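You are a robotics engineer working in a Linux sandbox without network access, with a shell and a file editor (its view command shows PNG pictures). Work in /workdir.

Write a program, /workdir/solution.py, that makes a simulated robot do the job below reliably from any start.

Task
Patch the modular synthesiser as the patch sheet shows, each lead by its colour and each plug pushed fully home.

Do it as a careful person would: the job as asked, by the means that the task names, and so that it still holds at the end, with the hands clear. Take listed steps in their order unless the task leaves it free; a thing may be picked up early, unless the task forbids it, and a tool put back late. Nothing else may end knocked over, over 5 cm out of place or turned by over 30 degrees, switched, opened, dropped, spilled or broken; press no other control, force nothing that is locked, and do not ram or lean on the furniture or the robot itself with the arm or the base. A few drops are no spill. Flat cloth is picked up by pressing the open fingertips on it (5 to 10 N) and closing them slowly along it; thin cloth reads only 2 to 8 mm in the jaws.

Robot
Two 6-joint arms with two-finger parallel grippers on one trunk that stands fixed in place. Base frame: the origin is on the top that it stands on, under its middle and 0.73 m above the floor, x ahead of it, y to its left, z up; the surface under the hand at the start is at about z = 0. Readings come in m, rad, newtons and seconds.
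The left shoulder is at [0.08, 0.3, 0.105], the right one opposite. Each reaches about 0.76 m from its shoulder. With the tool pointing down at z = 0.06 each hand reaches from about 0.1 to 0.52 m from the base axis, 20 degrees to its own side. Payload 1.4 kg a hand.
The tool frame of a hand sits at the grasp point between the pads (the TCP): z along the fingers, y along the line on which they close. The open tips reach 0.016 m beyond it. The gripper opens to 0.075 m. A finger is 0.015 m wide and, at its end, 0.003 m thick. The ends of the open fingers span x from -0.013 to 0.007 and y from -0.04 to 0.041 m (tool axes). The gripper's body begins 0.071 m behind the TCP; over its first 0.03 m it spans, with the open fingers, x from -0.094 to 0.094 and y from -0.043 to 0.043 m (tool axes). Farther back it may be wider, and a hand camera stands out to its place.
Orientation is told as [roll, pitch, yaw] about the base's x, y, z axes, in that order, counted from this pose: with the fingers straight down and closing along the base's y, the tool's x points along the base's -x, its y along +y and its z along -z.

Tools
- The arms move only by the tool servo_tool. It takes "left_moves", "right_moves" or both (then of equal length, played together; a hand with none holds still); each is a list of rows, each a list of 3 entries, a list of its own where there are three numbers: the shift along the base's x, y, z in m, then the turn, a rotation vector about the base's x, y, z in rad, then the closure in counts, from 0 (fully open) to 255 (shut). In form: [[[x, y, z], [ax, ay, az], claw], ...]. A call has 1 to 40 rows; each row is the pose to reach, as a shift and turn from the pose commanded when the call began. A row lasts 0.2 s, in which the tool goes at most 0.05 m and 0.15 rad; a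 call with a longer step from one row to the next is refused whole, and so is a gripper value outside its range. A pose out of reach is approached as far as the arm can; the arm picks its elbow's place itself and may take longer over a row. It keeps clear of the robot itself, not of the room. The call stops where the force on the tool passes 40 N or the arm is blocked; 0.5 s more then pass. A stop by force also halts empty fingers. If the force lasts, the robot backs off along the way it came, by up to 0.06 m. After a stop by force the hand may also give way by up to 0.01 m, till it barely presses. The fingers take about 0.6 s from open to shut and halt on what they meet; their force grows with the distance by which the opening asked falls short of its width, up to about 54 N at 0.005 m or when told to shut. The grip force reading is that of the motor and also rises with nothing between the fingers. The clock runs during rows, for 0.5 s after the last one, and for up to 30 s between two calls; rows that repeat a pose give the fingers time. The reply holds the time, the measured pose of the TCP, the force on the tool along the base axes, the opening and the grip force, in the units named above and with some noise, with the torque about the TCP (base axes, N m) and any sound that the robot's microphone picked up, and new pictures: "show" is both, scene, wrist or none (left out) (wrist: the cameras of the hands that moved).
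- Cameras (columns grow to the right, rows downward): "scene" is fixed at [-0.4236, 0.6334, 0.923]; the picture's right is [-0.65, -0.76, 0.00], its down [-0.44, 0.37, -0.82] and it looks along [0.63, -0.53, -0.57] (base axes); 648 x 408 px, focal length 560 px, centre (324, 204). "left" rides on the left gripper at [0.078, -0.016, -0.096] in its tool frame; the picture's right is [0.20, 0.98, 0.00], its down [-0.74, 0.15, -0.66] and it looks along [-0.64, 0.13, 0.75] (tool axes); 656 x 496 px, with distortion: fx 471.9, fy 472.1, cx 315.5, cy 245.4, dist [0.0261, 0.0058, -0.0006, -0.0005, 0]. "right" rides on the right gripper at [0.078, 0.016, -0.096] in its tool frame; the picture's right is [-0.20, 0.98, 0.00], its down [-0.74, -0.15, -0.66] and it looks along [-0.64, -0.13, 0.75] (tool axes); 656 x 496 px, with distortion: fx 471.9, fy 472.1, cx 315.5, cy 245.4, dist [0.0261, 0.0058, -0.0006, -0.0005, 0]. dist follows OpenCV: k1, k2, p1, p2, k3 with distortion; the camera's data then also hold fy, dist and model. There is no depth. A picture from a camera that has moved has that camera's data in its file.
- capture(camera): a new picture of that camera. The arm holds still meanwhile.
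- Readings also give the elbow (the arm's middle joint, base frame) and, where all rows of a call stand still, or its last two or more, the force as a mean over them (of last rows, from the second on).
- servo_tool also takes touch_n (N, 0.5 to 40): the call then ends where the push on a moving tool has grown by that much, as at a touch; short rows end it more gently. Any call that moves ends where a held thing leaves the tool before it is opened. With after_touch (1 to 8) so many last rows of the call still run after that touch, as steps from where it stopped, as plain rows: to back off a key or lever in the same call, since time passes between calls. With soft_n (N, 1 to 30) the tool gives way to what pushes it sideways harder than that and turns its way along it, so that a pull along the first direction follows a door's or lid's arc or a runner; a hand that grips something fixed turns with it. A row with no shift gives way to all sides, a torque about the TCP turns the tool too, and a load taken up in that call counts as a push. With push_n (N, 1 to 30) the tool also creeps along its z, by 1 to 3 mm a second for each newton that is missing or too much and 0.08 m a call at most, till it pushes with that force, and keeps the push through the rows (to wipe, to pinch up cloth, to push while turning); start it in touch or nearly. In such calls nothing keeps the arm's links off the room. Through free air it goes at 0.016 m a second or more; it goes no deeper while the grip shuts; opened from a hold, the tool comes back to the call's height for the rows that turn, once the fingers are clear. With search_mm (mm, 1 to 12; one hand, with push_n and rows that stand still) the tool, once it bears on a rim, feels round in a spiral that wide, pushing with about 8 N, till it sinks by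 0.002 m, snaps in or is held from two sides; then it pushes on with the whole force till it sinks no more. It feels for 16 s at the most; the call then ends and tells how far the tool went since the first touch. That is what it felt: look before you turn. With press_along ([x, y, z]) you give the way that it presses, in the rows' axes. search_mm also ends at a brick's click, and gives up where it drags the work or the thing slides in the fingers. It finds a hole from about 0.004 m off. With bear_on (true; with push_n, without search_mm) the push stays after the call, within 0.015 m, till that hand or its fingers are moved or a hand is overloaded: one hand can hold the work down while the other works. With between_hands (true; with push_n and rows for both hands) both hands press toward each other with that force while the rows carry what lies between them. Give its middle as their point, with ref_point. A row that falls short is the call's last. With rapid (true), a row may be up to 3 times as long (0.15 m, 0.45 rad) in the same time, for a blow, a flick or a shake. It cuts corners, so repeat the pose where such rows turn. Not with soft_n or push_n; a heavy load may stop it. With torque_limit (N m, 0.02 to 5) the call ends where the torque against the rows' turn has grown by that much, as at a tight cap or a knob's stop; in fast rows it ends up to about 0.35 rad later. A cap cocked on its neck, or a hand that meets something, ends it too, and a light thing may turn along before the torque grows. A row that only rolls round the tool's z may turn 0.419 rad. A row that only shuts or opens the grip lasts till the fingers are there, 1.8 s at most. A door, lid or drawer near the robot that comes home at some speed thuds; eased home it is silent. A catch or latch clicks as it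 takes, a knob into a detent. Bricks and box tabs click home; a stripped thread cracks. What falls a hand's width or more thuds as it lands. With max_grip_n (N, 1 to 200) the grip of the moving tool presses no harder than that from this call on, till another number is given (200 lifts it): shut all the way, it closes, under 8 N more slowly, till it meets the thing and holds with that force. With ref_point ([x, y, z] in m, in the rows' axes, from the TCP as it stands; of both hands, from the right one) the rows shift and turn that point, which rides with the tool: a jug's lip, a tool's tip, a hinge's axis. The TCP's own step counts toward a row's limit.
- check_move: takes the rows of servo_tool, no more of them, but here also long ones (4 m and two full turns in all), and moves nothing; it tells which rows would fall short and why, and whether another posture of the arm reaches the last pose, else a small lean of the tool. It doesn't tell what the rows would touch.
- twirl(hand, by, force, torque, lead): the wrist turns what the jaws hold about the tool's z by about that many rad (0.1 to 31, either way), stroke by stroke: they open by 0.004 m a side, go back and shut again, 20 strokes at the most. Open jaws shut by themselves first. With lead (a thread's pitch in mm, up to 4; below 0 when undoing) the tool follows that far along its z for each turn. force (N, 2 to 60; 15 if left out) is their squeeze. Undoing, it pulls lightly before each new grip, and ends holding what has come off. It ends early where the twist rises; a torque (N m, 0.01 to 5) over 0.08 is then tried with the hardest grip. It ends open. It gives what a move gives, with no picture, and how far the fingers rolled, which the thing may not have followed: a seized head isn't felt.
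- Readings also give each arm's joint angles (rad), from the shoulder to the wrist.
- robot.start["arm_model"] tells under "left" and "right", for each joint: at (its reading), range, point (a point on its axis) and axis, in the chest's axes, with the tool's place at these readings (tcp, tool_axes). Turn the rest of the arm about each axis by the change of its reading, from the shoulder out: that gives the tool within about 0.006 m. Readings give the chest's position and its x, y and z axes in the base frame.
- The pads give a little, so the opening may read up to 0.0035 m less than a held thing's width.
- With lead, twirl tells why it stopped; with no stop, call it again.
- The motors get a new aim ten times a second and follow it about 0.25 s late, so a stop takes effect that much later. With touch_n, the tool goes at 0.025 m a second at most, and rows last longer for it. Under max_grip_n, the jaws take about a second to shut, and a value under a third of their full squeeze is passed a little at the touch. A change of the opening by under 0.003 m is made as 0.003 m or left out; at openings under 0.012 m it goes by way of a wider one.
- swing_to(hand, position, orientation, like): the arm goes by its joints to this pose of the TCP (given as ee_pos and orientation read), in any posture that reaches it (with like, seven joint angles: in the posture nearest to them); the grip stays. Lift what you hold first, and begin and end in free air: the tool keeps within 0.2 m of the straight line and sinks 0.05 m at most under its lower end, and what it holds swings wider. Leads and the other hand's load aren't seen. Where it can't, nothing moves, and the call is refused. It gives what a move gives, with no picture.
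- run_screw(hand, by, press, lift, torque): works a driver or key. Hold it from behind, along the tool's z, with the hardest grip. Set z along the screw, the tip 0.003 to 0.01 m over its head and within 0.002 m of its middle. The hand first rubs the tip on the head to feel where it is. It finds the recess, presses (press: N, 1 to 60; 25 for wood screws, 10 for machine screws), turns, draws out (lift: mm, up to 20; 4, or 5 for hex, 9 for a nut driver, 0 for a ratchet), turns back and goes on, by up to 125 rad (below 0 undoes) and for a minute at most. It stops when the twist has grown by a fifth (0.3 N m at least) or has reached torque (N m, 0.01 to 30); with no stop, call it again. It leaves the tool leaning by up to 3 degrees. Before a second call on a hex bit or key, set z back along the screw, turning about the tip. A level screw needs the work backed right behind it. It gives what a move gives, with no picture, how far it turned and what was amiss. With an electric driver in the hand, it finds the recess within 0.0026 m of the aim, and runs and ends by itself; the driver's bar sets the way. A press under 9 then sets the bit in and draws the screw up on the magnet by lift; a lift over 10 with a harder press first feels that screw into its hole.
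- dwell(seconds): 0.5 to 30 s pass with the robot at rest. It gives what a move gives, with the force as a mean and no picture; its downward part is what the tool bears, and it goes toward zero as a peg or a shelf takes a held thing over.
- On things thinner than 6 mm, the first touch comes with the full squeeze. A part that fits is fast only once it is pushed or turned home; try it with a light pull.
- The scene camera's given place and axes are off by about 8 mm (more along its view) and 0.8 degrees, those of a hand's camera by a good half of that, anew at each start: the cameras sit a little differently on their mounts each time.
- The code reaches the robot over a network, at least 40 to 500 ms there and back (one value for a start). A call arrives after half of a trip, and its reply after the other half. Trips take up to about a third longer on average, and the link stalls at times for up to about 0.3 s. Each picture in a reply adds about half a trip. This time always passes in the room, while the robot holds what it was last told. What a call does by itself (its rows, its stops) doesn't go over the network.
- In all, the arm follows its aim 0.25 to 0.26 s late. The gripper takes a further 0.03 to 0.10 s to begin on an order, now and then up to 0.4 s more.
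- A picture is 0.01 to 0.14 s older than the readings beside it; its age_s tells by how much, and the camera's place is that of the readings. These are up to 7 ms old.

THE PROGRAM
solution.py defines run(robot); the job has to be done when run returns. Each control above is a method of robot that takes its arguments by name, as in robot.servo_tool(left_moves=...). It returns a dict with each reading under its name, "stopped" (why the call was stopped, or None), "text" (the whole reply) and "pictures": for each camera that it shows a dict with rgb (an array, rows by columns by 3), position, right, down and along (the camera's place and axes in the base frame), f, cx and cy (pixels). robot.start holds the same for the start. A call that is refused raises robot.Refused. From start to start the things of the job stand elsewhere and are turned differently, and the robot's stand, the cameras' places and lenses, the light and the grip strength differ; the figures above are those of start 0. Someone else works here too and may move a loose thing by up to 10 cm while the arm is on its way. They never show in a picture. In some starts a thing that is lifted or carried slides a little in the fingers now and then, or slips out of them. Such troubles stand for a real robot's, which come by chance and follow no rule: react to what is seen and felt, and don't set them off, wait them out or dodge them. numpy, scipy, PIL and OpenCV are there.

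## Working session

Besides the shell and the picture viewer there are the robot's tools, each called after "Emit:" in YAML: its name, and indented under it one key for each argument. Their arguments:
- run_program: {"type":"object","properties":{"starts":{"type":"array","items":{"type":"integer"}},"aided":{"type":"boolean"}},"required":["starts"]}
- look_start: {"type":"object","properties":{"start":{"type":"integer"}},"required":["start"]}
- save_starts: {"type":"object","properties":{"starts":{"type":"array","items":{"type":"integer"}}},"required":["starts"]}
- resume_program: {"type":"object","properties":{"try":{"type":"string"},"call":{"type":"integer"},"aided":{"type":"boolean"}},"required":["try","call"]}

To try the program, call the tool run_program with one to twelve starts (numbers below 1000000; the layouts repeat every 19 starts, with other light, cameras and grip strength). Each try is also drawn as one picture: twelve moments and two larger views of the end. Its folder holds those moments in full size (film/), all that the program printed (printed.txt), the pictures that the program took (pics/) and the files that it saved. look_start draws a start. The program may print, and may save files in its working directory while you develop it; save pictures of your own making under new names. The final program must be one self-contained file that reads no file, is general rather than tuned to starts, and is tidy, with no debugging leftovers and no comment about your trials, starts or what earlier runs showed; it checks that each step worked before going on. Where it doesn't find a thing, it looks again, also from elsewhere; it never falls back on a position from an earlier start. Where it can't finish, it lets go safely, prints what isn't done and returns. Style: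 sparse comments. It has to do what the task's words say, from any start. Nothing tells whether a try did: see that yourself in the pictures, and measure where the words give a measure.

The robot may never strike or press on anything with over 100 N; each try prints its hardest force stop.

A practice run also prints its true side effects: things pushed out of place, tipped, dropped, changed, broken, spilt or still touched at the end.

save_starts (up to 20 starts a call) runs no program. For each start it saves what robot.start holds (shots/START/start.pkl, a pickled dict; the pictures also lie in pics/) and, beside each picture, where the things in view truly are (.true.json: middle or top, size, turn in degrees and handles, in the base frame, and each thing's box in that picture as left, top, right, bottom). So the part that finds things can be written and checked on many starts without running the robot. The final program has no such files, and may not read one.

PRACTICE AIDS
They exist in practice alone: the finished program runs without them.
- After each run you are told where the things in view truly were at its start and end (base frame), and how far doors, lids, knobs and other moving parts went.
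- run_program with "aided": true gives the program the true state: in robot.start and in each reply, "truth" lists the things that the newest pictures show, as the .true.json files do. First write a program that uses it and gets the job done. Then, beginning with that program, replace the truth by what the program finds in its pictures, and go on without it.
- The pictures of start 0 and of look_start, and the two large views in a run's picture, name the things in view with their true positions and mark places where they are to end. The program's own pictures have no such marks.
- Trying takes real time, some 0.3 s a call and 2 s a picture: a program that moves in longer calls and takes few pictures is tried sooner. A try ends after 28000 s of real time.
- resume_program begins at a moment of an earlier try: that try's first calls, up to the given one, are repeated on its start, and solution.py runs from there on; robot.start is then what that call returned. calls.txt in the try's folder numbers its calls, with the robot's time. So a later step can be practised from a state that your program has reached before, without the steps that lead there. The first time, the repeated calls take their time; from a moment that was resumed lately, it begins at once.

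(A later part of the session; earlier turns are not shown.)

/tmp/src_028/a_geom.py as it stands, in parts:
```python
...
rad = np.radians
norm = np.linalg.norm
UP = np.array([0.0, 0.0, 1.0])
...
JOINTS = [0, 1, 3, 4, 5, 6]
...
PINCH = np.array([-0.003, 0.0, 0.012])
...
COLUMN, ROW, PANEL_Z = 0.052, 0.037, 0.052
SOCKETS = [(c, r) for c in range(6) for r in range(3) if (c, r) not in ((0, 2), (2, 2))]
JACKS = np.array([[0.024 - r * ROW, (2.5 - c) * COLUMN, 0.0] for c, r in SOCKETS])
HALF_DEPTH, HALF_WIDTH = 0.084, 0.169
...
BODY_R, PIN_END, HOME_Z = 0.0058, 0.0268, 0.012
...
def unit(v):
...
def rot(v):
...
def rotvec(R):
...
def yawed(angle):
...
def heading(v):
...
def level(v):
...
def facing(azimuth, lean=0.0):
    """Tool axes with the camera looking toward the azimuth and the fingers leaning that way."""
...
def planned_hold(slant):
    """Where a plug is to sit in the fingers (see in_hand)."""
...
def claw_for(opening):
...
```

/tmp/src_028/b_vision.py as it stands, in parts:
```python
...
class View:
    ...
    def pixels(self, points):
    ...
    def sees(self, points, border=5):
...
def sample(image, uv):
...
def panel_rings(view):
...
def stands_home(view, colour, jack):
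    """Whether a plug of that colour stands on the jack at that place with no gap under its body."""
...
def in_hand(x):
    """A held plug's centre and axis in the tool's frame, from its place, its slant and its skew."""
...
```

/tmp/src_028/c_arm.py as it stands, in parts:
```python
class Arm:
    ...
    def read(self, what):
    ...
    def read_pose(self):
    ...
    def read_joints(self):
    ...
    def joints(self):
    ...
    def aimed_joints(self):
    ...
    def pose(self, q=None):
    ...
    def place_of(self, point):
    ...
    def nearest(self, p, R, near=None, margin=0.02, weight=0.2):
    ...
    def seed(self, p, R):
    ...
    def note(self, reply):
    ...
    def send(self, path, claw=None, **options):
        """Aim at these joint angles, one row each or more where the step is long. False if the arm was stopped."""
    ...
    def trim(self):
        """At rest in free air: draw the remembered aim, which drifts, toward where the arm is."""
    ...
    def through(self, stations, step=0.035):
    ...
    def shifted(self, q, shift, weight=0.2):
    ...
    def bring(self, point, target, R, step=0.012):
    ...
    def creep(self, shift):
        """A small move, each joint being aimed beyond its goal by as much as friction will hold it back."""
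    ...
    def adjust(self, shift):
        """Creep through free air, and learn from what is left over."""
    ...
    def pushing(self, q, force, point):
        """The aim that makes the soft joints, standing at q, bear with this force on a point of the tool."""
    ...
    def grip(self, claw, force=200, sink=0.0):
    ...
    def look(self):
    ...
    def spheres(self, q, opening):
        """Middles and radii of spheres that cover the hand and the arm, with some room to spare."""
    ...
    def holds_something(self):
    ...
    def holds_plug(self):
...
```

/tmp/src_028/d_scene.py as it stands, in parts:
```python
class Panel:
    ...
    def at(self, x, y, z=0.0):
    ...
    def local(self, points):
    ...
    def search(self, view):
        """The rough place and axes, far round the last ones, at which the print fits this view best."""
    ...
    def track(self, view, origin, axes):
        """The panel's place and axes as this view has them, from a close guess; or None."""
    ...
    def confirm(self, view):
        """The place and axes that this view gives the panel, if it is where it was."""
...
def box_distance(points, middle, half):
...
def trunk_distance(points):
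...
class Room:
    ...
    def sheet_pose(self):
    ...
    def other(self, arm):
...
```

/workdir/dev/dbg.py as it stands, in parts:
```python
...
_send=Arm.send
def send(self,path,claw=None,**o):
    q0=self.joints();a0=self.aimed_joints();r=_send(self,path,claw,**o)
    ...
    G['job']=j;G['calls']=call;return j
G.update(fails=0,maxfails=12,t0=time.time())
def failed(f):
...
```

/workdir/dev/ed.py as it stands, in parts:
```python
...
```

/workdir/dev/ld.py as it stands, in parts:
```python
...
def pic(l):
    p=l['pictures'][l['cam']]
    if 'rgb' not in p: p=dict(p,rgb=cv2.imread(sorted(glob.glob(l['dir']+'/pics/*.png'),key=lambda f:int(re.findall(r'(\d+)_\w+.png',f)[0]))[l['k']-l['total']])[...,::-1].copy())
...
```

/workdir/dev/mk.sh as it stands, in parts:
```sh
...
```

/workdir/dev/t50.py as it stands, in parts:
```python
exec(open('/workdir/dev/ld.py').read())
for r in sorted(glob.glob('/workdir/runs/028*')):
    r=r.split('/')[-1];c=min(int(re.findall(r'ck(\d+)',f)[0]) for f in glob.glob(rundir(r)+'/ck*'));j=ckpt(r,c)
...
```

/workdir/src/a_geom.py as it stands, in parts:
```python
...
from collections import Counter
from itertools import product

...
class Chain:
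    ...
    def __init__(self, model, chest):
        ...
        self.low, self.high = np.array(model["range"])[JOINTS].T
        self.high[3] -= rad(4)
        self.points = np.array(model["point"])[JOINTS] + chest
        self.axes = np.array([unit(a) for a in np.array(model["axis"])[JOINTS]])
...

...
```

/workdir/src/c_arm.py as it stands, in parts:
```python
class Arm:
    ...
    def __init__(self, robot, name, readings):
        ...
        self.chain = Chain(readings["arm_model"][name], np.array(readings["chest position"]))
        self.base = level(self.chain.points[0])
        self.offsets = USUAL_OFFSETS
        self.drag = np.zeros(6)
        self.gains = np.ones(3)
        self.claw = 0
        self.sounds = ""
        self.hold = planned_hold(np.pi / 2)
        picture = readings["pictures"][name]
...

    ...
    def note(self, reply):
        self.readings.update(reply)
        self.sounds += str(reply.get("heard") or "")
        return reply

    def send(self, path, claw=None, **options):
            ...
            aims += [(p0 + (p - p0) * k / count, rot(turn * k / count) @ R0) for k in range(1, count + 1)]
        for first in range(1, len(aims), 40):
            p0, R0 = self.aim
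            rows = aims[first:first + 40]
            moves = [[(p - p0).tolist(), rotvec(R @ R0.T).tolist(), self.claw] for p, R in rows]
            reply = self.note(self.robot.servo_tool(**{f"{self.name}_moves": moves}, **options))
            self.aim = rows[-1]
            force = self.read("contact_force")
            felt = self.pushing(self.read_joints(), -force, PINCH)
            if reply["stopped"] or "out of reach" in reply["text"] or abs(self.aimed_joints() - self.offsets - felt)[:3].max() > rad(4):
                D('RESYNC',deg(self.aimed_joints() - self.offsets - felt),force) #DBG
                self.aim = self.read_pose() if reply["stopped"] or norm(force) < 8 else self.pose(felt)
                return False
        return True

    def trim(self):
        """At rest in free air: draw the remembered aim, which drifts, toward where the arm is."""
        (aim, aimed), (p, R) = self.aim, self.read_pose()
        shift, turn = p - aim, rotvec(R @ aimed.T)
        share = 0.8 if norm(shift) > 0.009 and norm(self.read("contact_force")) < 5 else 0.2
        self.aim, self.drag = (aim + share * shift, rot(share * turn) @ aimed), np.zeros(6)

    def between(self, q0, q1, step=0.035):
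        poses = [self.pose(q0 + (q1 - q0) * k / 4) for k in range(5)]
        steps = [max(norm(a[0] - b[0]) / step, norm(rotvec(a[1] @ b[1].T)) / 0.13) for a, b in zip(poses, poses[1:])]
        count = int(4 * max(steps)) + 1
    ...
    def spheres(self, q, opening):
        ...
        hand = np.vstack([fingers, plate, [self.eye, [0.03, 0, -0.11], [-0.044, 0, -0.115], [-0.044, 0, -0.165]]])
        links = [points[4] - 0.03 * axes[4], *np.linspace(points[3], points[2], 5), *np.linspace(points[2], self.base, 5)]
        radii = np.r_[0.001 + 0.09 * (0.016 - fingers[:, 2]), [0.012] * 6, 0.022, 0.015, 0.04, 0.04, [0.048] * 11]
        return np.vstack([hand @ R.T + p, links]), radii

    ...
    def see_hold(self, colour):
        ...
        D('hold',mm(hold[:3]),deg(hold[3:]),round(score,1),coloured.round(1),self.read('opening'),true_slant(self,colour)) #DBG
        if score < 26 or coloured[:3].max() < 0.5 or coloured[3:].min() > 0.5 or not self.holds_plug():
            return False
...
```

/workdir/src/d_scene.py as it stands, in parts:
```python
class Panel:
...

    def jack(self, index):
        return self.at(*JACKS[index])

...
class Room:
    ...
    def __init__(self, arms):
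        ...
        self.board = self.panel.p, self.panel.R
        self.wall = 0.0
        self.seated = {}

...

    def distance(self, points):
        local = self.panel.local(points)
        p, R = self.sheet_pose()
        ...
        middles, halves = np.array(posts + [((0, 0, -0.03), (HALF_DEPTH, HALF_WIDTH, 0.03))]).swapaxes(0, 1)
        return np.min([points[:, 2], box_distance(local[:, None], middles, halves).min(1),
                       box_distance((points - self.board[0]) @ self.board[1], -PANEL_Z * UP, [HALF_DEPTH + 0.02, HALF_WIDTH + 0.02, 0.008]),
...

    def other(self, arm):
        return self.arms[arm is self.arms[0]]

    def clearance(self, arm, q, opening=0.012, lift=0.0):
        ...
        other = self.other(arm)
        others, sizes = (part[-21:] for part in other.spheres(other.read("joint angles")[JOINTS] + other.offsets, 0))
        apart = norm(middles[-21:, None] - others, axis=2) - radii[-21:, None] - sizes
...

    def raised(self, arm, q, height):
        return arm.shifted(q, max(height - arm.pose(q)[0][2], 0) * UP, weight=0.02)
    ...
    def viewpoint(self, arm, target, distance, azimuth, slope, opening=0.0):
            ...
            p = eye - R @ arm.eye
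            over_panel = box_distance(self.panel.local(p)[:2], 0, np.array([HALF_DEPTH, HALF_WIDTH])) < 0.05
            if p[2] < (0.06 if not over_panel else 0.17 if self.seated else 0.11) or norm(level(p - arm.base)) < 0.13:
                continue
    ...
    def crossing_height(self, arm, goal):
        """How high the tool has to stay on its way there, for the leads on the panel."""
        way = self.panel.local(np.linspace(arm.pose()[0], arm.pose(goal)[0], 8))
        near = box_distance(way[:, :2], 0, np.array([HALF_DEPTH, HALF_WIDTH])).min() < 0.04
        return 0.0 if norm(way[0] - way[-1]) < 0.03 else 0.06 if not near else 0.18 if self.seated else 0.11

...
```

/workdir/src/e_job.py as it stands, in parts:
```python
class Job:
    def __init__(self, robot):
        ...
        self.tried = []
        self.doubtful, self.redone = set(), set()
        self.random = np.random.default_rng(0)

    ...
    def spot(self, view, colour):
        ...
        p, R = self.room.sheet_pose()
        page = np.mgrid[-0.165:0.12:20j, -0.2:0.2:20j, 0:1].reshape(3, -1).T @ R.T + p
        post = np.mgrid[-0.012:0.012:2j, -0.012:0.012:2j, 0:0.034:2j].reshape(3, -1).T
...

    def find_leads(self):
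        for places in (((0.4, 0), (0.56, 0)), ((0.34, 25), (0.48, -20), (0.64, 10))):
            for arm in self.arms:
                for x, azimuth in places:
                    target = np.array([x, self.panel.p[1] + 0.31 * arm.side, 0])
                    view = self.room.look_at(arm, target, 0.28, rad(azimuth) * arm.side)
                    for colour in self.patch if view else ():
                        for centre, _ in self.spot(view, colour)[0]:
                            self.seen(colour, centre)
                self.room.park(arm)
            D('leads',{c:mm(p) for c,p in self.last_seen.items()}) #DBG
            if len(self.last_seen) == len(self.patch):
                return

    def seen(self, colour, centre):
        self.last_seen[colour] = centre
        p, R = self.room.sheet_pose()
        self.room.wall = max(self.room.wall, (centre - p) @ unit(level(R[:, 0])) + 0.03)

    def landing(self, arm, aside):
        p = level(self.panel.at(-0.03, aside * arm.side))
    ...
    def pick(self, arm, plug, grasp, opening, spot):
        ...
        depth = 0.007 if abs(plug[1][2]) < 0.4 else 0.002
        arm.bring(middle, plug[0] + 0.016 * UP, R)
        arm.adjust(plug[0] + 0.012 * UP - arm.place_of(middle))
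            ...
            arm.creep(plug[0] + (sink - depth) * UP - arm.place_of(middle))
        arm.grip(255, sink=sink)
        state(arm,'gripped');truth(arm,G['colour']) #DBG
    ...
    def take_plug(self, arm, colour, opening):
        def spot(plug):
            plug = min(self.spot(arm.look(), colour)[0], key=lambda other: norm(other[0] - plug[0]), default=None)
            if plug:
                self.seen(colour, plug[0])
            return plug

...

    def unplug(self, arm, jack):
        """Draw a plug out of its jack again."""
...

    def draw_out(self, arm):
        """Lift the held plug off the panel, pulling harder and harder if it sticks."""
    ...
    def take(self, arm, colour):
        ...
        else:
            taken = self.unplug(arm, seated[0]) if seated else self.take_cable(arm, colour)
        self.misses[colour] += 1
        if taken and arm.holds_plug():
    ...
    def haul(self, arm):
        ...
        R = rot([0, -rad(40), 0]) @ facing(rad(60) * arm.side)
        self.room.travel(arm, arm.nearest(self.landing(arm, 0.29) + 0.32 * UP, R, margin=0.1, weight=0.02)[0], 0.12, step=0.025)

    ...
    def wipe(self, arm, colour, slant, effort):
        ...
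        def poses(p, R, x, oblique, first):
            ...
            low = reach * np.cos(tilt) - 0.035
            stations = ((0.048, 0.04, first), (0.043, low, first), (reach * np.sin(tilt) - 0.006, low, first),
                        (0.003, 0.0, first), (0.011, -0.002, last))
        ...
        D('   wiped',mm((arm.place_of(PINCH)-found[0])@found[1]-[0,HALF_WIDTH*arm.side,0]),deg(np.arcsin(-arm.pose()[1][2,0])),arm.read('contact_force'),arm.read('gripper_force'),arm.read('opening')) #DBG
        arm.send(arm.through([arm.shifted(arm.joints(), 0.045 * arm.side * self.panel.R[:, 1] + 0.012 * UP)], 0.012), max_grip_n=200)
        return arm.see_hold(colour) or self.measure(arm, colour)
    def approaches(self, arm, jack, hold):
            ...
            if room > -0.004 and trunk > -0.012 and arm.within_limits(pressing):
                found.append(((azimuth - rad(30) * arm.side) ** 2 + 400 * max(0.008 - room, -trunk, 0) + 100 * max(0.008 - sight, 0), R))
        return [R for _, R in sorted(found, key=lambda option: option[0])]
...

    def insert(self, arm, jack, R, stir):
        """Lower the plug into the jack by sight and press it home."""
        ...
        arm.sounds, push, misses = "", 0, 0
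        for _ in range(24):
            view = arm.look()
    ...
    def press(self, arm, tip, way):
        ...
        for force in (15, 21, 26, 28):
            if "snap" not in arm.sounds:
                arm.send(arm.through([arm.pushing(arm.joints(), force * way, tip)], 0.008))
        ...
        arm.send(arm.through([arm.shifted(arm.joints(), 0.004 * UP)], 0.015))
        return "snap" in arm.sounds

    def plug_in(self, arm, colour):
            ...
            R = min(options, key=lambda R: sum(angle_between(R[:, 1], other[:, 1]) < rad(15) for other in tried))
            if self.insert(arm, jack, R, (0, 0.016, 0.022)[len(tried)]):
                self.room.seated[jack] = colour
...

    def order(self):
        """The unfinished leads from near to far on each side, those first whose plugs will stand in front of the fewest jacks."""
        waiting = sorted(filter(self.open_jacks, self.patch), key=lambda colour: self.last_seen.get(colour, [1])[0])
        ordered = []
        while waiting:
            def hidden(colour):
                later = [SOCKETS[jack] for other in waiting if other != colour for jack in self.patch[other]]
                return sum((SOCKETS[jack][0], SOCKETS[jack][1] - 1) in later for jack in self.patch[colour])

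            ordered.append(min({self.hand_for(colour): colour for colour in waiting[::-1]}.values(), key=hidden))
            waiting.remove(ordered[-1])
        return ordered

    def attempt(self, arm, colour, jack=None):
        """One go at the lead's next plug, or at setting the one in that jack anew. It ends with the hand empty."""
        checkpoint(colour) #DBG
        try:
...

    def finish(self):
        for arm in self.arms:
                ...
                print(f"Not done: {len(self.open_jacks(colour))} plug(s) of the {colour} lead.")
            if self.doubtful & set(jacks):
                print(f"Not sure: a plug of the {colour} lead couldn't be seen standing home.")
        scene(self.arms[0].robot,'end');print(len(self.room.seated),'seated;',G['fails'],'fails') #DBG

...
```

```bash
cd /workdir; cat > /tmp/e1.py <<'E'
exec(open('/workdir/dev/ed.py').read())
sub('a','from itertools import product','from itertools import combinations, permutations, product')
sub('a','''        self.high[3] -= rad(4)
''','''        self.low[2], self.high[3] = self.low[2] + rad(17), self.high[3] - rad(4)
''')
# arm
sub('c','''        self.base = level(self.chain.points[0])
''','''        self.base = level(self.chain.points[0])
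        self.shoulder = self.base + readings["chest position"][2] * UP
''')
sub('c','''        self.sounds = ""
''','''        self.events = Counter()
''')
sub('c','''        self.sounds += str(reply.get("heard") or "")
''','''        self.events.update(word for word in ("snap", "pop") if word in str(reply.get("heard")))
        self.events["lean"] += "leant" in reply["text"]
''')
swap('c','''        for first in range(1, len(aims), 40):''','''    def trim(self):''','''        for first in range(1, len(aims), 40):
            rows = aims[first - 1:first + 40]
            reply = self.play(rows[1:], **options)
            if "leant" in reply["text"]:
                reached = np.argmin([norm(p - self.read("ee_pos")) for p, _ in rows])
                self.play(rows[max(reached - 5, 0):reached + 1][::-1])
            if self.aim is not rows[-1]:
                return False
        return True

    def play(self, rows, **options):
        p0, R0 = self.aim
        moves = [[(p - p0).tolist(), rotvec(R @ R0.T).tolist(), self.claw] for p, R in rows]
        reply = self.note(self.robot.servo_tool(**{f"{self.name}_moves": moves}, **options))
        self.aim, force = rows[-1], self.read("contact_force")
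        if reply["stopped"] or "out of reach" in reply["text"] or self.lag() > 0.04 + norm(force) / 120:
            D('RESYNC',mm(self.lag()),force) #DBG
            self.aim = self.read_pose() if reply["stopped"] or norm(force) < 8 else self.pose(self.pushing(self.read_joints(), -force, PINCH))
        return reply

    def lag(self):
        return norm(self.aim[0] - self.read("ee_pos"))

''')
sub('c','''        links = [points[4] - 0.03 * axes[4], *np''','''        links = [points[4], points[4] - 0.03 * axes[4], *np''')
sub('c','[0.048] * 11]','[0.048] * 12]')
# room
sub('d','''        self.wall = 0.0
''','''        self.table = None
''')
sub('d','''    def distance(self, points):
''','''    def find_table(self, views):
        """Fit a rectangle to the wood on both sides of the sheet: the middle of its rear edge, its axes and its half width."""
        middle = level(self.sheet_pose()[0])
        x, y = np.mgrid[-0.15:0.25:0.003, -0.6:0.6:0.003]
        points = np.dstack([x, y, 0 * x])
        seen = np.array([view.sees(points + middle) for view in views]) & (abs(y) > 0.22)
        saturation = np.array([sample(view.hsv[..., 1], view.pixels(points + middle)) for view in views])
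        votes = np.sign((seen * np.sign(saturation - 0.55 * np.percentile(saturation[seen], 80))).sum(0)).ravel()
        bins, fits = (np.arange(-0.2, 0.3, 0.003), np.arange(0, 0.6, 0.003)), []
        for yaw in rad(np.arange(-20, 20, 0.5)):
            ahead, aside, _ = (points.reshape(-1, 3) @ yawed(yaw)).T
            sums = np.array([np.histogram2d(ahead, side * aside, bins, weights=votes)[0].cumsum(0).cumsum(1) for side in (1, -1)])
            rear = sums.max(2).sum(0).argmax()
            fits.append((sums[:, rear].max(1).sum(), yaw, bins[0][rear + 1], *bins[1][sums[:, rear].argmax(1) + 1]))
        _, yaw, rear, left, right = max(fits)
        D('table',deg(yaw),mm([rear,left,right])) #DBG
        if 0.06 < rear < 0.2 and 0.4 < min(left, right) and max(left, right) < 0.55:
            self.table = middle + yawed(yaw) @ [rear, (left - right) / 2, 0], yawed(yaw), (left + right) / 2

    def distance(self, points):
''')
swap('d','''        return np.min([points[:, 2], box''','''    def other(self''','''        rear, axes, half = self.table or (p + 0.1 * unit(level(R[:, 0])), yawed(heading(R[:, 0])), 0.46)
        table = (points - rear) @ axes
        margin = 0.005 * min(sum(arm.events["lean"] for arm in self.arms), 3)
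        return np.min([points[:, 2], trunk_distance(points), box_distance(local[:, None], middles, halves).min(1),
                       box_distance((points - self.board[0]) @ self.board[1], -PANEL_Z * UP, [HALF_DEPTH + 0.02, HALF_WIDTH + 0.02, 0.008]),
                       np.max([page[:, 2], abs(page[:, 1]) - 0.205, points[:, 2] - 0.26, behind - 0.11], axis=0) - 0.012 - margin,
                       np.minimum(-table[:, 0], np.maximum(half - abs(table[:, 1]), 0.25 - points[:, 0])) - margin], axis=0)

''')
swap('d','''        others, sizes = (part[-21:]''','''    def raised(''','''        others, sizes = (part[-22:] for part in other.spheres(other.read("joint angles")[JOINTS] + other.offsets, 0))
        apart = norm(middles[-22:, None] - others, axis=2) - radii[-22:, None] - sizes
        shoulder = norm(middles[:-10] - arm.shoulder, axis=1) - radii[:-10]
        return min((self.distance(middles[:-2]) - radii[:-2]).min(), apart.min() - 0.01, shoulder.min() - 0.073)

''')
# job
sub('e','page = np.mgrid[-0.165:0.12:20j, -0.2:0.2:20j, 0:1]','page = np.mgrid[-0.18:0.12:20j, -0.21:0.21:20j, 0:1]')
swap('e','''    def find_leads(self):''','''    def landing(''','''    def find_leads(self):
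        views = []
        for places in (((-0.1, 0), (0.04, 0)), ((-0.22, 25), (-0.04, -20), (0.09, 10))):
            for arm in self.arms:
                for beyond, azimuth in places:
                    target = level(self.room.sheet_pose()[0]) + [beyond, 0.31 * arm.side, 0]
                    view = self.room.look_at(arm, target, 0.28, rad(azimuth) * arm.side)
                    if view:
                        views.append(view)
                        self.last_seen.update({colour: centre for colour in self.patch for centre, _ in self.spot(view, colour)[0]})
                self.room.park(arm)
            D('leads',{c:mm(p) for c,p in self.last_seen.items()}) #DBG
            if len(self.last_seen) == len(self.patch):
                break
        if views:
            self.room.find_table(views)

''')
sub('e','''            if plug:
                self.seen(colour, plug[0])
''','''            if plug:
                self.last_seen[colour] = plug[0]
''')
sub('e','''            self.seen(colour, plug[0])
            grasp =''','''            self.last_seen[colour] = plug[0]
            grasp =''')
swap('e','''        arm.bring(middle, plug[0] + 0.016 * UP, R)''','''        arm.grip(255, sink=sink)''','''        above, leans = arm.joints(), arm.events["lean"]
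        if arm.bring(middle, plug[0] + 0.016 * UP, R):
            arm.adjust(plug[0] + 0.012 * UP - arm.place_of(middle))
        # The hand bears on the springy cable as it comes down, which may shove the plug away.
        for left in range(4, -1, -1):
            shift = plug[0] + (sink - depth) * UP - arm.place_of(middle)
            if arm.events["lean"] > leans or self.room.clearance(arm, arm.shifted(arm.joints(), shift), lift=0.012) < -0.006:
                D('   retreat') #DBG
                arm.send(arm.through([above], 0.015))
                return False
            arm.creep(shift)
            plug = left and spot(plug)
            off = plug and plug[0] - arm.place_of(middle)
            D('   low',(plug or None) and (mm(off@R),mm(off[2]),deg(np.arcsin(plug[1][2]))),arm.read('contact_force'));truth(arm,G['colour']) #DBG
            if not plug or norm(off) > 0.045 or (-0.006 < off @ plug[1] < 0.004 and abs(off @ R[:, 1]) < play and off[2] > -0.004 - sink):
                break
            arm.creep(0.5 * level(off) + (0.012 if abs(off @ R[:, 1]) > play else 0.003) * UP)
''')
sub('e','margin=0.1, weight=0.02)[0], 0.12, step=0.025)','margin=0.1, weight=0.02)[0], 0.3, step=0.025)')
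sub('e','stations = ((0.048, 0.04, first), (0.043','stations = ((0.08, 0.02, first), (0.043')
sub('e','0.045 * arm.side * self.panel.R[:, 1] + 0.012 * UP)], 0.012)','0.08 * arm.side * self.panel.R[:, 1] + 0.016 * UP)], 0.015)')
sub('e','100 * max(0.008 - sight, 0)','200 * max(0.008 - sight, 0)')
sub('c','if score < 26 or','if score < 23 or')
swap('e','''    def insert(self, arm, jack, R, stir):''','''        for _ in range(24):''','''    def carry(self, arm, jack, R, trailing):
        """Bring the plug over the jack; low along its row if the lead's other plug is to stay on the table."""
        centre, axis = in_hand(arm.hold)
        x, y, _ = JACKS[jack]
        low = trailing and not any(JACKS[other, 0] == x and arm.side * (JACKS[other, 1] - y) > 0 for other in self.room.seated)
        for aside in [arm.side * (HALF_WIDTH + 0.01)] * low + [y]:
            p = self.panel.at(x, aside, 0.025) - R @ (centre + PIN_END * axis)
            if not self.room.travel(arm, arm.nearest(p, R, arm.seed(p, R))[0], p[2] if low else 0.165, step=0.025):
                return False
        return True

    def insert(self, arm, jack, stir):
        """Lower the plug into the jack by sight and press it home."""
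        colour = G['colour'] #DBG
        centre, axis = in_hand(arm.hold)
        tip = centre + PIN_END * axis
        D('insert',colour,jack,'az',deg(heading(-arm.pose()[1][:,0])),'tip',mm(tip)) #DBG
        arm.events["snap"] = push = misses = 0
''')
sub('e','''            if "snap" not in arm.sounds:''','''            if not arm.events["snap"]:''')
sub('e','''        return "snap" in arm.sounds''','''        return arm.events["snap"] > 0''')
sub('e','if self.insert(arm, jack, R, (0, 0.016, 0.022)[len(tried)]):','if self.carry(arm, jack, R, len(jacks) == 2) and self.insert(arm, jack, (0, 0.016, 0.022)[len(tried)]):')
swap('e','''    def order(self):''','''    def attempt(''','''    def order(self):
        """The unfinished leads, in the order in which they get in each other's way least."""
        def nuisance(first, later):
            side = self.hand_for(later).side
            columns, rows = np.array(SOCKETS)[self.patch[first]].T
            targets = sorted(SOCKETS[jack] for jack in self.patch[later])[::side]
            hides = sum((columns == column) & (rows == row + 1) for column, row in targets)
            bars = (rows == targets[0][1]) & (side * (targets[0][0] - columns) > 0)
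            by_cheek = side * (2.5 - columns) > 1
            return hides.sum() + 2 * bars.sum() + 3 * by_cheek.all()

        waiting = list(filter(self.open_jacks, self.patch))
        costs = {pair: nuisance(*pair) for pair in permutations(waiting, 2)}
        return min(permutations(waiting), key=lambda order: sum(costs[pair] for pair in combinations(order, 2)))

''')
E
python3 /tmp/e1.py; grep -n "pop" runs/028*/notes.txt | cut -c1-160 | head -5
```

```text
runs/028_start21/notes.txt:92:[49 c136 t263] said  ['heard: pop']
runs/028_start21/notes.txt:154:[81 c214 t421] said  ['heard: pop']
runs/028_start21/notes.txt:351:[182 c459 t881] said  ['heard: pop']
runs/028_start22/notes.txt:361:[151 c459 t905] said  ['heard: pop', ]
runs/028_start22/notes.txt:364:[152 c462 t911] said  ['heard: pop', ]
```

```bash
cd /workdir; cat > /tmp/e2.py <<'E'
exec(open('/workdir/dev/ed.py').read())
swap('c','''    def send(self''','''    def play(''','''    def steps(self, poses):
        aims = [self.aim]
        for p, R in poses:
            p0, R0 = aims[-1]
            turn = rotvec(R @ R0.T)
            count = int(max(norm(p - p0) / 0.048, norm(turn) / 0.145)) + 1
            aims += [(p0 + (p - p0) * k / count, rot(turn * k / count) @ R0) for k in range(1, count + 1)]
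        return aims

    def send(self, path, claw=None, **options):
        """Aim at these joint angles in turn. False if the arm was stopped, or met something and has backed off."""
        self.claw = self.claw if claw is None else int(claw)
        aims = self.steps(self.pose(np.clip(q - self.offsets, self.chain.low, self.chain.high)) for q in path)
        for first in range(0, len(aims) - 1, 40):
            rows = aims[first:first + 41]
            if "leant" in self.play(rows[1:], **options)["text"]:
                at, axes = self.read_pose()
                reached = np.argmin([norm(p - at) + 0.1 * norm(R - axes) for p, R in rows])
                self.play(self.steps(rows[max(reached - 5, 0):reached + 1][::-1])[1:41])
            if self.aim is not rows[-1]:
                return False
        return True

''')
swap('e','''    def unplug(self''','''    def draw_out(''','''    def grip_seated(self, arm, jack):
        for slant in rad([28, 36, 44]):
            arm.hold = planned_hold(slant)
            middle = arm.hold[:3]
            for R in self.approaches(arm, jack, arm.hold)[:3:2]:
                p = self.panel.jack(jack) + 0.04 * UP - R @ middle
                arrived = self.room.travel(arm, arm.nearest(p, R, arm.seed(p, R))[0], 0.18, claw_for(0.02))
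                found = arrived and self.panel.confirm(arm.look())
                D('unplug',jack,bool(found)) #DBG
                if found:
                    centre = found[0] + found[1] @ (JACKS[jack] + HOME_Z * UP)
                    arm.adjust(centre + 0.022 * UP - arm.place_of(middle))
                    arm.creep(centre - arm.place_of(middle))
                    arm.grip(255)
                    state(arm,'gripped') #DBG
                    return True
        return False

    def revisit(self, arm, jack, pull=False):
        """Press once more on the plug in this jack, or pull it out. True if it is in the hand then."""
        colour = self.room.seated.pop(jack)
        reached = self.grip_seated(arm, jack)
        if reached and arm.holds_plug():
            if pull and self.draw_out(arm):
                arm.events -= Counter(pop=1)
                return True
            arm.events["snap"] = 0
            self.press(arm, arm.hold[:3], -UP)
        if not reached or arm.holds_something():
            self.room.seated[jack] = colour
        if reached:
            self.let_go(arm)
        return False

    def draw_aside(self, arm):
        """Bring what was taken from among the leads to the side, step by step; let go if one of them holds it back."""
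        p, R = self.landing(arm, HALF_WIDTH + 0.07) + 0.14 * UP, facing(rad(50) * arm.side)
        path = arm.through([self.room.raised(arm, arm.aimed_joints(), 0.17), arm.nearest(p, R, arm.seed(p, R))[0]], 0.015)
        for step, q in enumerate(path):
            if not arm.send([q]) or arm.lag() > 0.016:
                D('   snag',step,mm(arm.lag()),arm.read('contact_force')) #DBG
                arm.send(path[max(step - 3, 0):step + 1][::-1])
                self.last_seen[self.colour] = level(arm.pose()[0])
                self.let_go(arm)
                return False
        return True

''')
sub('e','''            taken = self.unplug(arm, seated[0]) if seated else self.take_cable(arm, colour)
''','''            taken = self.revisit(arm, seated[0], pull=True) if seated else self.take_cable(arm, colour)
        if taken and self.room.seated and self.panel.beside(arm.pose()[0]) < 0:
            taken = self.draw_aside(arm, colour)
''')
sub('e','def draw_aside(self, arm):','def draw_aside(self, arm, colour):')
sub('e','self.last_seen[self.colour]','self.last_seen[colour]')
sub('d','''    def jack(self, index):''','''    def beside(self, points):
        return box_distance(self.local(points)[..., :2], 0, np.array([HALF_DEPTH, HALF_WIDTH]))

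    def jack(self, index):''')
sub('d','''            over_panel = box_distance(self.panel.local(p)[:2], 0, np.array([HALF_DEPTH, HALF_WIDTH])) < 0.05
            if p[2] < (0.06 if not over_panel else''','''            if p[2] < (0.06 if self.panel.beside(p) > 0.05 else''')
sub('d','''        way = self.panel.local(np.linspace(arm.pose()[0], arm.pose(goal)[0], 8))
        near = box_distance(way[:, :2], 0, np.array([HALF_DEPTH, HALF_WIDTH])).min() < 0.04
''','''        way = np.linspace(arm.pose()[0], arm.pose(goal)[0], 8)
        near = self.panel.beside(way).min() < 0.04
''')
swap('e','''    def attempt(self''','''    def finish(''','''    def attempt(self, arm, colour):
        """One go at the lead's next plug. It ends with the hand empty."""
        checkpoint(colour) #DBG
        try:
            self.room.park(self.room.other(arm))
            if self.take(arm, colour) and self.plug_in(arm, colour):
                failed(False) #DBG
                return True
        except (arm.robot.Refused, ValueError, cv2.error) as error:
            print(f"A go at the {colour} lead broke off: {error}")
            D('ERROR',traceback.format_exc()) #DBG
        if arm.holds_something():
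            self.lay_down(arm, colour)
        self.find_panel_again(arm)
        failed(True) #DBG
        return False

    def hand_for(self, colour):
        """The arm on whose side the lead is plugged in or lies; now and then the other one if that gets nowhere."""
        places = [self.panel.jack(jack) for jack in self.patch[colour] if jack in self.room.seated]
        aside = self.panel.local(places[0] if places else self.last_seen.get(colour, self.panel.p))[1]
        return self.arms[bool(aside < 0) != (self.misses[colour] % 8 == 5)]

    def inspect(self, azimuths):
        """Strike off the plugs whose jacks are seen empty. Gives those that aren't seen standing fully home either."""
        unseen = set(self.room.seated)
        for arm, azimuth in product(self.arms, azimuths):
            nearest = [jack for jack in unseen if arm.side * JACKS[jack, 1] > -COLUMN]
            if not nearest:
                continue
            self.room.park(self.room.other(arm))
            view = self.room.look_at(arm, self.panel.at(*JACKS[nearest].mean(0)), 0.25, rad(azimuth) * arm.side, rad(42))
            found = view and (self.panel.confirm(view) or self.panel.track(view, *self.panel.search(view)))
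            if found:
                self.panel.place(*found)
                rings = panel_rings(view)
                for jack in list(unseen):
                    place = found[0] + found[1] @ JACKS[jack]
                    if stands_home(view, self.room.seated[jack], place):
                        unseen.remove(jack)
                    elif (norm(rings - view.pixels(place), axis=1) < 3).any():
                        unseen.remove(jack)
                        self.last_seen[self.room.seated.pop(jack)] = place
            D('inspect',bool(found),unseen) #DBG
        return unseen

    def check(self):
        """Look the plugs over. If one was heard to pop and isn't found, press on all that can't be seen."""
        left = len(self.room.seated) - sum(arm.events.pop("pop", 0) for arm in self.arms)
        unseen = self.inspect((-30, -65) if len(self.room.seated) == left else (0, -30, -60, -85))
        for jack in unseen if len(self.room.seated) > left else ():
            arm = self.arms[bool(JACKS[jack, 1] < 0)]
            self.room.park(self.room.other(arm))
            self.revisit(arm, jack)

    def work(self):
        for _ in range(5):
            for colour in self.order():
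                failures = 0
                while self.open_jacks(colour) and failures < 6:
                    failures += not self.attempt(self.hand_for(colour), colour)
                if any(arm.events["pop"] for arm in self.arms):
                    break
            self.check()
            if not self.order():
                return

''')
sub('e','''            if self.doubtful & set(jacks):
                print(f"Not sure: a plug of the {colour} lead couldn't be seen standing home.")
''','')
sub('e','''        self.doubtful, self.redone = set(), set()
''','')
E
python3 /tmp/e2.py; grep -n "sounds\|self.seen\|\.wall\|unplug(" src/*.py; cat > dev/t51.py <<'E'
# can every lead of every layout be grasped, with the table's edges as walls?
exec(open('/workdir/dev/ld.py').read())
import json
class Rb: pass
for s in range(19):
    rb=Rb();rb.start=pickle.load(open(f'/workdir/shots/{s}/start.pkl','rb'));j=Job(rb)
    T={json.dumps(t):t for f in glob.glob(f'/workdir/shots/{s}/pics/*.true.json') for t in (lambda d:d if isinstance(d,list) else d['things'])(json.load(open(f)))}.values()
    if s==0: print({t['name'] for t in T},[t for t in T if 'plug' not in t['name'] and 'lead' not in t['name']][:3])
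    break
E
python3 dev/t51.py | cut -c1-1200
```

```text
{'green patch plug', 'yellow patch lead', 'red patch lead', 'blue patch plug', 'yellow patch plug', 'blue patch lead', 'orange patch lead', 'purple patch lead', 'red patch plug', 'green patch lead', 'orange patch plug'} []
```

```bash
cd /workdir; cat > dev/t51.py <<'E'
exec(open('/workdir/dev/ld.py').read())
import json
class Rb: pass
def plugs(T):
    P={}
    for t in T:
        if 'plug' in t['name'] and all(norm(np.subtract(t['centre'],c[0]))>0.01 for c in P.get(t['name'].split()[0],[])): P.setdefault(t['name'].split()[0],[]).append((np.array(t['centre']),t['yaw']))
    return P
for r in sorted(glob.glob('/workdir/runs/028*')):
    r=r.split('/')[-1];L=load(r);c=min(int(re.findall(r'ck(\d+)',f)[0]) for f in glob.glob(rundir(r)+'/ck*'));o=ckpt(r,c)
    rb=Rb();rb.start=ST;j=Job(rb);j.panel.place(o.panel.p,o.panel.R);j.room.sheet=o.room.sheet;j.room.board=o.room.board;j.patch=o.patch;j.last_seen=o.last_seen
    j.arms[0].readings.update({k:v for k,v in o.arms[0].readings.items() if k!='pictures'})
    for a,b in zip(j.arms,o.arms): a.offsets=b.offsets
    V=[vw(l) for l in L if l['tag']=='find_leads'];j.room.find_table(V);out=[]
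    for col in j.order():
        P=[]
        for v in V[::-1]:
            for pl in j.spot(v,col)[0]:
                if all(norm(pl[0]-x[0])>0.025 for x in P): P.append(pl)
        G_=[j.grasp(j.hand_for(col),pl,0.028) for pl in P]
        out.append(col[0]+':'+' '.join(f"{pl[0][0]*1e3:.0f}="+(f"{deg(g[1]):.0f}/{g[0]:.1f}" if g else 'NO') for pl,g in zip(P,G_)))
    print(r[9:],*out)
for s in range(19):
    T=[t for f in glob.glob(f'/workdir/shots/{s}/pics/*.true.json') for t in (lambda d:d if isinstance(d,list) else d['things'])(json.load(open(f)))]
    P=plugs(T);print(s,*[f"{c[0]}{sorted(int(p[0][0]*1e3) for p in P.get(c,[]))}" for c in('yellow','purple')],end='; ')
E
python3 dev/t51.py | cut -c1-1200
```

```text
table 1.5 [ 91. 456. 471.]
21 r:397=68/0.7 437=60/0.7 g:363=60/0.7 y:547=84/5.9 508=84/5.6 b:420=68/1.1 459=76/1.5 p:528=76/5.6 495=84/4.0 o:384=60/0.7
table -2.0 [ 91. 456. 477.]
22 r:511=76/1.2 465=60/1.9 g:417=60/0.7 377=60/0.7 y:580=68/2.2 544=60/1.1 b:505=76/1.5 p:588=60/1.9 547=60/1.1 o:403=68/0.7 362=68/0.7
table -1.5 [112. 456. 474.]
25 r:603=60/0.7 557=60/0.7 g:519=60/0.7 481=68/0.7 y:674=84/4.6 636=84/4.8 633=84/5.9 b:590=76/1.5 543=76/1.5 p:686=60/1.4 652=60/0.7 o:517=60/0.4 474=60/0.4
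table -0.5 [127. 477. 456.]
28 r:547=60/1.1 509=68/1.0 g:447=46/0.3 409=60/0.4 y:624=60/1.9 585=60/1.1 b:484=76/1.2 528=76/1.6 p:608=84/3.5 557=76/1.9 o:410=60/0.4
table -1.5 [112. 468. 459.]
30 r:419=84/2.0 g:379=60/0.4 y:542=68/1.0 505=68/0.7 b:418=76/1.2 p:544=60/0.4 503=60/0.4 o:367=68/0.7
table 0.5 [109. 459. 468.]
36 r:489=84/2.0 530=84/2.0 g:432=60/0.4 459=76/1.4 y:615=60/0.7 656=60/3.6 b:578=60/1.1 537=60/0.4 p:593=60/0.4 627=68/3.3 o:422=60/0.7 459=60/0.4
0 y[603, 644] p[]; 1 y[] p[557, 598]; 2 y[496, 537] p[]; 3 y[] p[538, 580]; 4 y[545, 586] p[]; 5 y[501, 541] p[]; 6 y[645, 685] p[]; 7 y[570, 609] p[]; 8 y[665, 707] p[]; 9 y[603, 644] p[]; 10 y[668, 710] p[]; 11 y[503, 542] p[489]; 12 y[594, 636] p[]; 13 y[] p[539, 578]; 14 y[588] p[]; 15 y[495, 536] p[]; 16 y[559, 601] p[]; 17 y[621, 663] p[]; 18 y[610, 648] p[]; 
```

```bash
cd /workdir; sed -i 's/maxfails=12/maxfails=8/' dev/dbg.py; sh dev/mk.sh; python3 -c "import ast;ast.parse(open('solution.py').read())"
```

```text
(no output)
```

Emit:
run_program:
  starts: [27,29,41,40,34]
  aided: true

```text
start 27: the program ran to its end; ended at 942 s after 488 calls; force stops 0; side effects: none; picture: runs/029_start27/film.png
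truly, at the start (base frame, m): red patch lead middle [0.584, 0.445, 0.005]; red patch plug middle [0.565, 0.344, 0.006], turned 179.0 degrees; red patch plug middle [0.608, 0.345, 0.006], turned -177.0 degrees; yellow patch lead middle [0.703, -0.379, 0.003]; yellow patch plug middle [0.665, -0.283, 0.006], turned -170.0 degrees; yellow patch plug middle [0.707, -0.276, 0.006], turned -170.0 degrees; blue patch lead middle [0.587, -0.363, 0.003]; blue patch plug middle [0.583, -0.261, 0.006], turned 171.0 degrees; blue patch plug middle [0.625, -0.267, 0.006], turned 171.0 degrees; green patch lead middle [0.548, 0.423, 0.003]; orange patch lead middle [0.473, -0.345, 0.003]; orange patch plug middle [0.489, -0.244, 0.006], turned 159.0 degrees; orange patch plug middle [0.528, -0.258, 0.006], turned 159.0 degrees; purple patch lead middle [0.66, 0.441, 0.003]; purple patch plug middle [0.652, 0.339, 0.006], turned -173.0 degrees; purple patch plug middle [0.693, 0.345, 0.006], turned -173.0 degrees
truly, at the end (base frame, m): red patch lead middle [0.429, 0.083, 0.117]; red patch plug middle [0.382, 0.053, 0.063], turned 72.0 degrees; red patch plug middle [0.395, 0.156, 0.063], turned 148.0 degrees; yellow patch lead middle [0.325, 0.074, 0.092]; yellow patch plug middle [0.376, 0.002, 0.063], turned -137.0 degrees; yellow patch plug middle [0.352, 0.109, 0.063], turned 65.0 degrees; blue patch lead middle [0.382, 0.021, 0.102]; blue patch plug middle [0.339, 0.006, 0.063], turned -81.0 degrees; blue patch plug middle [0.369, -0.05, 0.063], turned -132.0 degrees; green patch lead middle [0.362, -0.045, 0.084]; green patch plug middle [0.326, -0.097, 0.063], turned 109.0 degrees; green patch plug middle [0.345, 0.057, 0.063], turned 128.0 degrees; orange patch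 lead middle [0.473, -0.345, 0.003]; orange patch plug middle [0.489, -0.244, 0.006], turned 159.0 degrees; orange patch plug middle [0.528, -0.258, 0.006], turned 159.0 degrees; purple patch lead middle [0.669, 0.446, 0.003]
Not done: 2 plug(s) of the purple lead.
Not done: 2 plug(s) of the orange lead.
8 seated; 8 fails
gave up {0: 'red', 5: 'red', 6: 'green', 14: 'green', 7: 'yellow', 3: 'yellow', 10: 'blue', 8: 'blue'}

start 29: the program ran to its end; ended at 736 s after 426 calls; force stops 0; side effects: none; picture: runs/029_start29/film.png
truly, at the start (base frame, m): red patch lead middle [0.605, 0.411, 0.003]; red patch plug middle [0.577, 0.313, 0.006], turned 176.0 degrees; red patch plug middle [0.619, 0.31, 0.006], turned 176.0 degrees; yellow patch lead middle [0.696, -0.336, 0.003]; yellow patch plug middle [0.668, -0.237, 0.006], turned -176.0 degrees; yellow patch plug middle [0.71, -0.234, 0.006], turned -176.0 degrees; blue patch lead middle [0.549, -0.343, 0.003]; blue patch plug middle [0.569, -0.242, 0.006], turned 157.0 degrees; blue patch plug middle [0.608, -0.259, 0.006], turned 157.0 degrees; green patch lead middle [0.5, 0.404, 0.003]; green patch plug middle [0.477, 0.304, 0.006], turned 179.0 degrees; green patch plug middle [0.519, 0.303, 0.006], turned 179.0 degrees; orange patch lead middle [0.504, -0.37, 0.004]; orange patch plug middle [0.49, -0.266, 0.006], turned 179.0 degrees; orange patch plug middle [0.533, -0.274, 0.006], turned 175.0 degrees; purple patch lead middle [0.671, 0.432, 0.003]
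truly, at the end (base frame, m): red patch lead middle [0.432, 0.091, 0.122]; red patch plug middle [0.39, 0.057, 0.063], turned 71.0 degrees; red patch plug middle [0.395, 0.16, 0.063], turned 128.0 degrees; yellow patch lead middle [0.383, -0.097, 0.067]; yellow patch plug middle [0.388, 0.005, 0.063], turned -78.0 degrees; yellow patch plug middle [0.315, -0.19, 0.009], turned 114.0 degrees; blue patch lead middle [0.547, -0.342, 0.003]; blue patch plug middle [0.569, -0.242, 0.006], turned 157.0 degrees; blue patch plug middle [0.608, -0.259, 0.006], turned 153.0 degrees; green patch lead middle [0.365, -0.038, 0.087]; green patch plug middle [0.353, 0.058, 0.063], turned 96.0 degrees; green patch plug middle [0.346, -0.097, 0.063], turned 87.0 degrees; orange patch lead middle [0.504, -0.37, 0.004]; orange patch plug middle [0.492, -0.266, 0.006], turned 177.0 degrees; orange patch plug middle [0.533, -0.274, 0.006], turned 175.0 degrees; purple patch lead middle [0.671, 0.432, 0.003]
Not done: 1 plug(s) of the yellow lead.
Not done: 2 plug(s) of the purple lead.
Not done: 2 plug(s) of the blue lead.
Not done: 2 plug(s) of the orange lead.
5 seated; 8 fails
gave up {0: 'red', 5: 'red', 6: 'green', 14: 'green', 7: 'yellow'}

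start 41: the program ran to its end; ended at 1041 s after 660 calls; force stops 0; side effects: none; picture: runs/029_start41/film.png
truly, at the start (base frame, m): red patch lead middle [0.449, 0.485, 0.003]; red patch plug middle [0.461, 0.383, 0.006], turned -162.0 degrees; red patch plug middle [0.501, 0.396, 0.006], turned -162.0 degrees; yellow patch lead middle [0.548, -0.285, 0.003]; yellow patch plug middle [0.554, -0.182, 0.006], turned 166.0 degrees; yellow patch plug middle [0.593, -0.193, 0.006], turned 166.0 degrees; blue patch lead middle [0.517, -0.33, 0.005]; blue patch plug middle [0.468, -0.238, 0.006], turned -161.0 degrees; blue patch plug middle [0.513, -0.229, 0.006], turned -167.0 degrees; green patch lead middle [0.38, 0.448, 0.003]; green patch plug middle [0.37, 0.346, 0.006], turned -173.0 degrees; green patch plug middle [0.412, 0.351, 0.006], turned -173.0 degrees; orange patch lead middle [0.377, -0.319, 0.003]; orange patch plug middle [0.37, -0.217, 0.006], turned 172.0 degrees; orange patch plug middle [0.412, -0.223, 0.006], turned 172.0 degrees; purple patch lead middle [0.561, 0.444, 0.003]
truly, at the end (base frame, m): red patch lead middle [0.342, 0.117, 0.118]; red patch plug middle [0.303, 0.091, 0.063], turned 96.0 degrees; red patch plug middle [0.312, 0.195, 0.063], turned 128.0 degrees; yellow patch lead middle [0.343, -0.052, 0.086]; yellow patch plug middle [0.298, 0.039, 0.063], turned -125.0 degrees; yellow patch plug middle [0.315, -0.115, 0.016], turned 92.0 degrees; blue patch lead middle [0.308, 0.055, 0.117]; blue patch plug middle [0.262, 0.043, 0.063], turned -101.0 degrees; blue patch plug middle [0.294, -0.012, 0.063], turned -129.0 degrees; green patch lead middle [0.247, -0.002, 0.084]; green patch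 plug middle [0.252, -0.061, 0.063], turned 138.0 degrees; green patch plug middle [0.266, 0.094, 0.063], turned 107.0 degrees; orange patch lead middle [0.36, -0.06, 0.09]; orange patch plug middle [0.325, -0.145, 0.012], turned -13.0 degrees; orange patch plug middle [0.289, -0.064, 0.063], turned -29.0 degrees; purple patch lead middle [0.241, 0.038, 0.089]
truly, parts that move: cooler cool button slides from 0 (shut) to 1 (open) mm: -0 at the start, -0 to -0 on the way, -0 at the end
Not done: 1 plug(s) of the yellow lead.
Not done: 1 plug(s) of the orange lead.
10 seated; 8 fails
gave up {0: 'red', 5: 'red', 6: 'green', 14: 'green', 7: 'yellow', 10: 'blue', 8: 'blue', 4: 'purple', 11: 'purple', 13: 'orange'}

start 40: the program ran to its end; ended at 868 s after 545 calls; force stops 0; side effects: none; picture: runs/029_start40/film.png
truly, at the start (base frame, m): red patch lead middle [0.421, 0.352, 0.003]; red patch plug middle [0.402, 0.251, 0.006], turned -179.0 degrees; red patch plug middle [0.444, 0.252, 0.006], turned -179.0 degrees; yellow patch lead middle [0.534, -0.461, 0.003]; yellow patch plug middle [0.496, -0.366, 0.006], turned -170.0 degrees; yellow patch plug middle [0.537, -0.359, 0.006], turned -170.0 degrees; blue patch lead middle [0.453, -0.415, 0.003]; blue patch plug middle [0.41, -0.322, 0.006], turned -167.0 degrees; blue patch plug middle [0.451, -0.312, 0.006], turned -167.0 degrees; green patch lead middle [0.329, 0.35, 0.003]; green patch plug middle [0.326, 0.247, 0.006], turned -170.0 degrees; green patch plug middle [0.367, 0.255, 0.006], turned -170.0 degrees; orange patch lead middle [0.353, -0.389, 0.003]; orange patch plug middle [0.332, -0.289, 0.006], turned 180.0 degrees; orange patch plug middle [0.374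, -0.289, 0.006], turned -180.0 degrees; purple patch lead middle [0.558, 0.387, 0.003]
truly, at the end (base frame, m): red patch lead middle [0.266, 0.028, 0.091]; red patch plug middle [0.224, 0.002, 0.063], turned 48.0 degrees; red patch plug middle [0.23, 0.105, 0.063], turned 125.0 degrees; yellow patch lead middle [0.219, 0.023, 0.093]; yellow patch plug middle [0.19, 0.056, 0.063], turned -92.0 degrees; yellow patch plug middle [0.22, -0.05, 0.063], turned -154.0 degrees; blue patch lead middle [0.193, -0.03, 0.093]; blue patch plug middle [0.184, -0.048, 0.063], turned -40.0 degrees; blue patch plug middle [0.217, -0.102, 0.063], turned -132.0 degrees; green patch lead middle [0.166, -0.095, 0.082]; green patch plug middle [0.177, -0.152, 0.063], turned 92.0 degrees; green patch plug middle [0.187, 0.004, 0.063], turned 116.0 degrees; orange patch lead middle [0.354, -0.389, 0.003]; orange patch plug middle [0.334, -0.288, 0.006], turned -178.0 degrees; orange patch plug middle [0.374, -0.289, 0.006], turned -180.0 degrees; purple patch lead middle [0.558, 0.389, 0.003]
truly, parts that move: cooler swing button slides from 0 (shut) to 1 (open) mm: -0 at the start, -0 to -0 on the way, -0 at the end
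Not done: 2 plug(s) of the purple lead.
Not done: 2 plug(s) of the orange lead.
8 seated; 8 fails
gave up {0: 'red', 5: 'red', 6: 'green', 14: 'green', 7: 'yellow', 3: 'yellow', 10: 'blue', 8: 'blue'}

start 34: the program ran to its end; ended at 611 s after 374 calls; force stops 0; side effects: none; picture: runs/029_start34/film.png
truly, at the start (base frame, m): red patch lead middle [0.455, 0.444, 0.004]; red patch plug middle [0.452, 0.347, 0.006], turned -12.0 degrees; red patch plug middle [0.472, 0.348, 0.008], turned 19.0 degrees; yellow patch lead middle [0.532, -0.352, 0.003]; yellow patch plug middle [0.495, -0.256, 0.006], turned -170.0 degrees; yellow patch plug middle [0.536, -0.249, 0.006], turned -170.0 degrees; blue patch lead middle [0.422, -0.342, 0.003]; blue patch plug middle [0.407, -0.241, 0.006], turned 177.0 degrees; blue patch plug middle [0.448, -0.243, 0.006], turned 177.0 degrees; green patch lead middle [0.355, 0.423, 0.003]; green patch plug middle [0.328, 0.325, 0.006], turned 176.0 degrees; green patch plug middle [0.368, 0.321, 0.006], turned 179.0 degrees; orange patch lead middle [0.331, -0.382, 0.003]; orange patch plug middle [0.32, -0.28, 0.006], turned 173.0 degrees; orange patch plug middle [0.361, -0.285, 0.006], turned 175.0 degrees; purple patch lead middle [0.539, 0.398, 0.003]
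truly, at the end (base frame, m): red patch lead middle [0.455, 0.444, 0.004]; red patch plug middle [0.452, 0.347, 0.006], turned -12.0 degrees; red patch plug middle [0.472, 0.348, 0.008], turned 19.0 degrees; yellow patch lead middle [0.237, 0.059, 0.105]; yellow patch plug middle [0.242, -0.01, 0.063], turned -133.0 degrees; yellow patch plug middle [0.216, 0.097, 0.063], turned -114.0 degrees; blue patch lead middle [0.244, -0.166, 0.05]; blue patch plug middle [0.237, -0.062, 0.063], turned -111.0 degrees; blue patch plug middle [0.308, -0.303, 0.006], turned 25.0 degrees; green patch lead middle [0.202, -0.058, 0.088]; green patch plug middle [0.194, -0.11, 0.063], turned 81.0 degrees; green patch plug middle [0.21, 0.045, 0.063], turned 119.0 degrees; orange patch lead middle [0.343, -0.383, 0.003]; orange patch plug middle [0.317, -0.282, 0.006], turned -174.0 degrees; orange patch plug middle [0.37, -0.284, 0.006], turned 175.0 degrees; purple patch lead middle [0.539, 0.398, 0.003]
Not done: 2 plug(s) of the red lead.
Not done: 2 plug(s) of the purple lead.
Not done: 1 plug(s) of the blue lead.
Not done: 2 plug(s) of the orange lead.
5 seated; 8 fails
gave up {6: 'green', 14: 'green', 7: 'yellow', 3: 'yellow', 10: 'blue'}
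```

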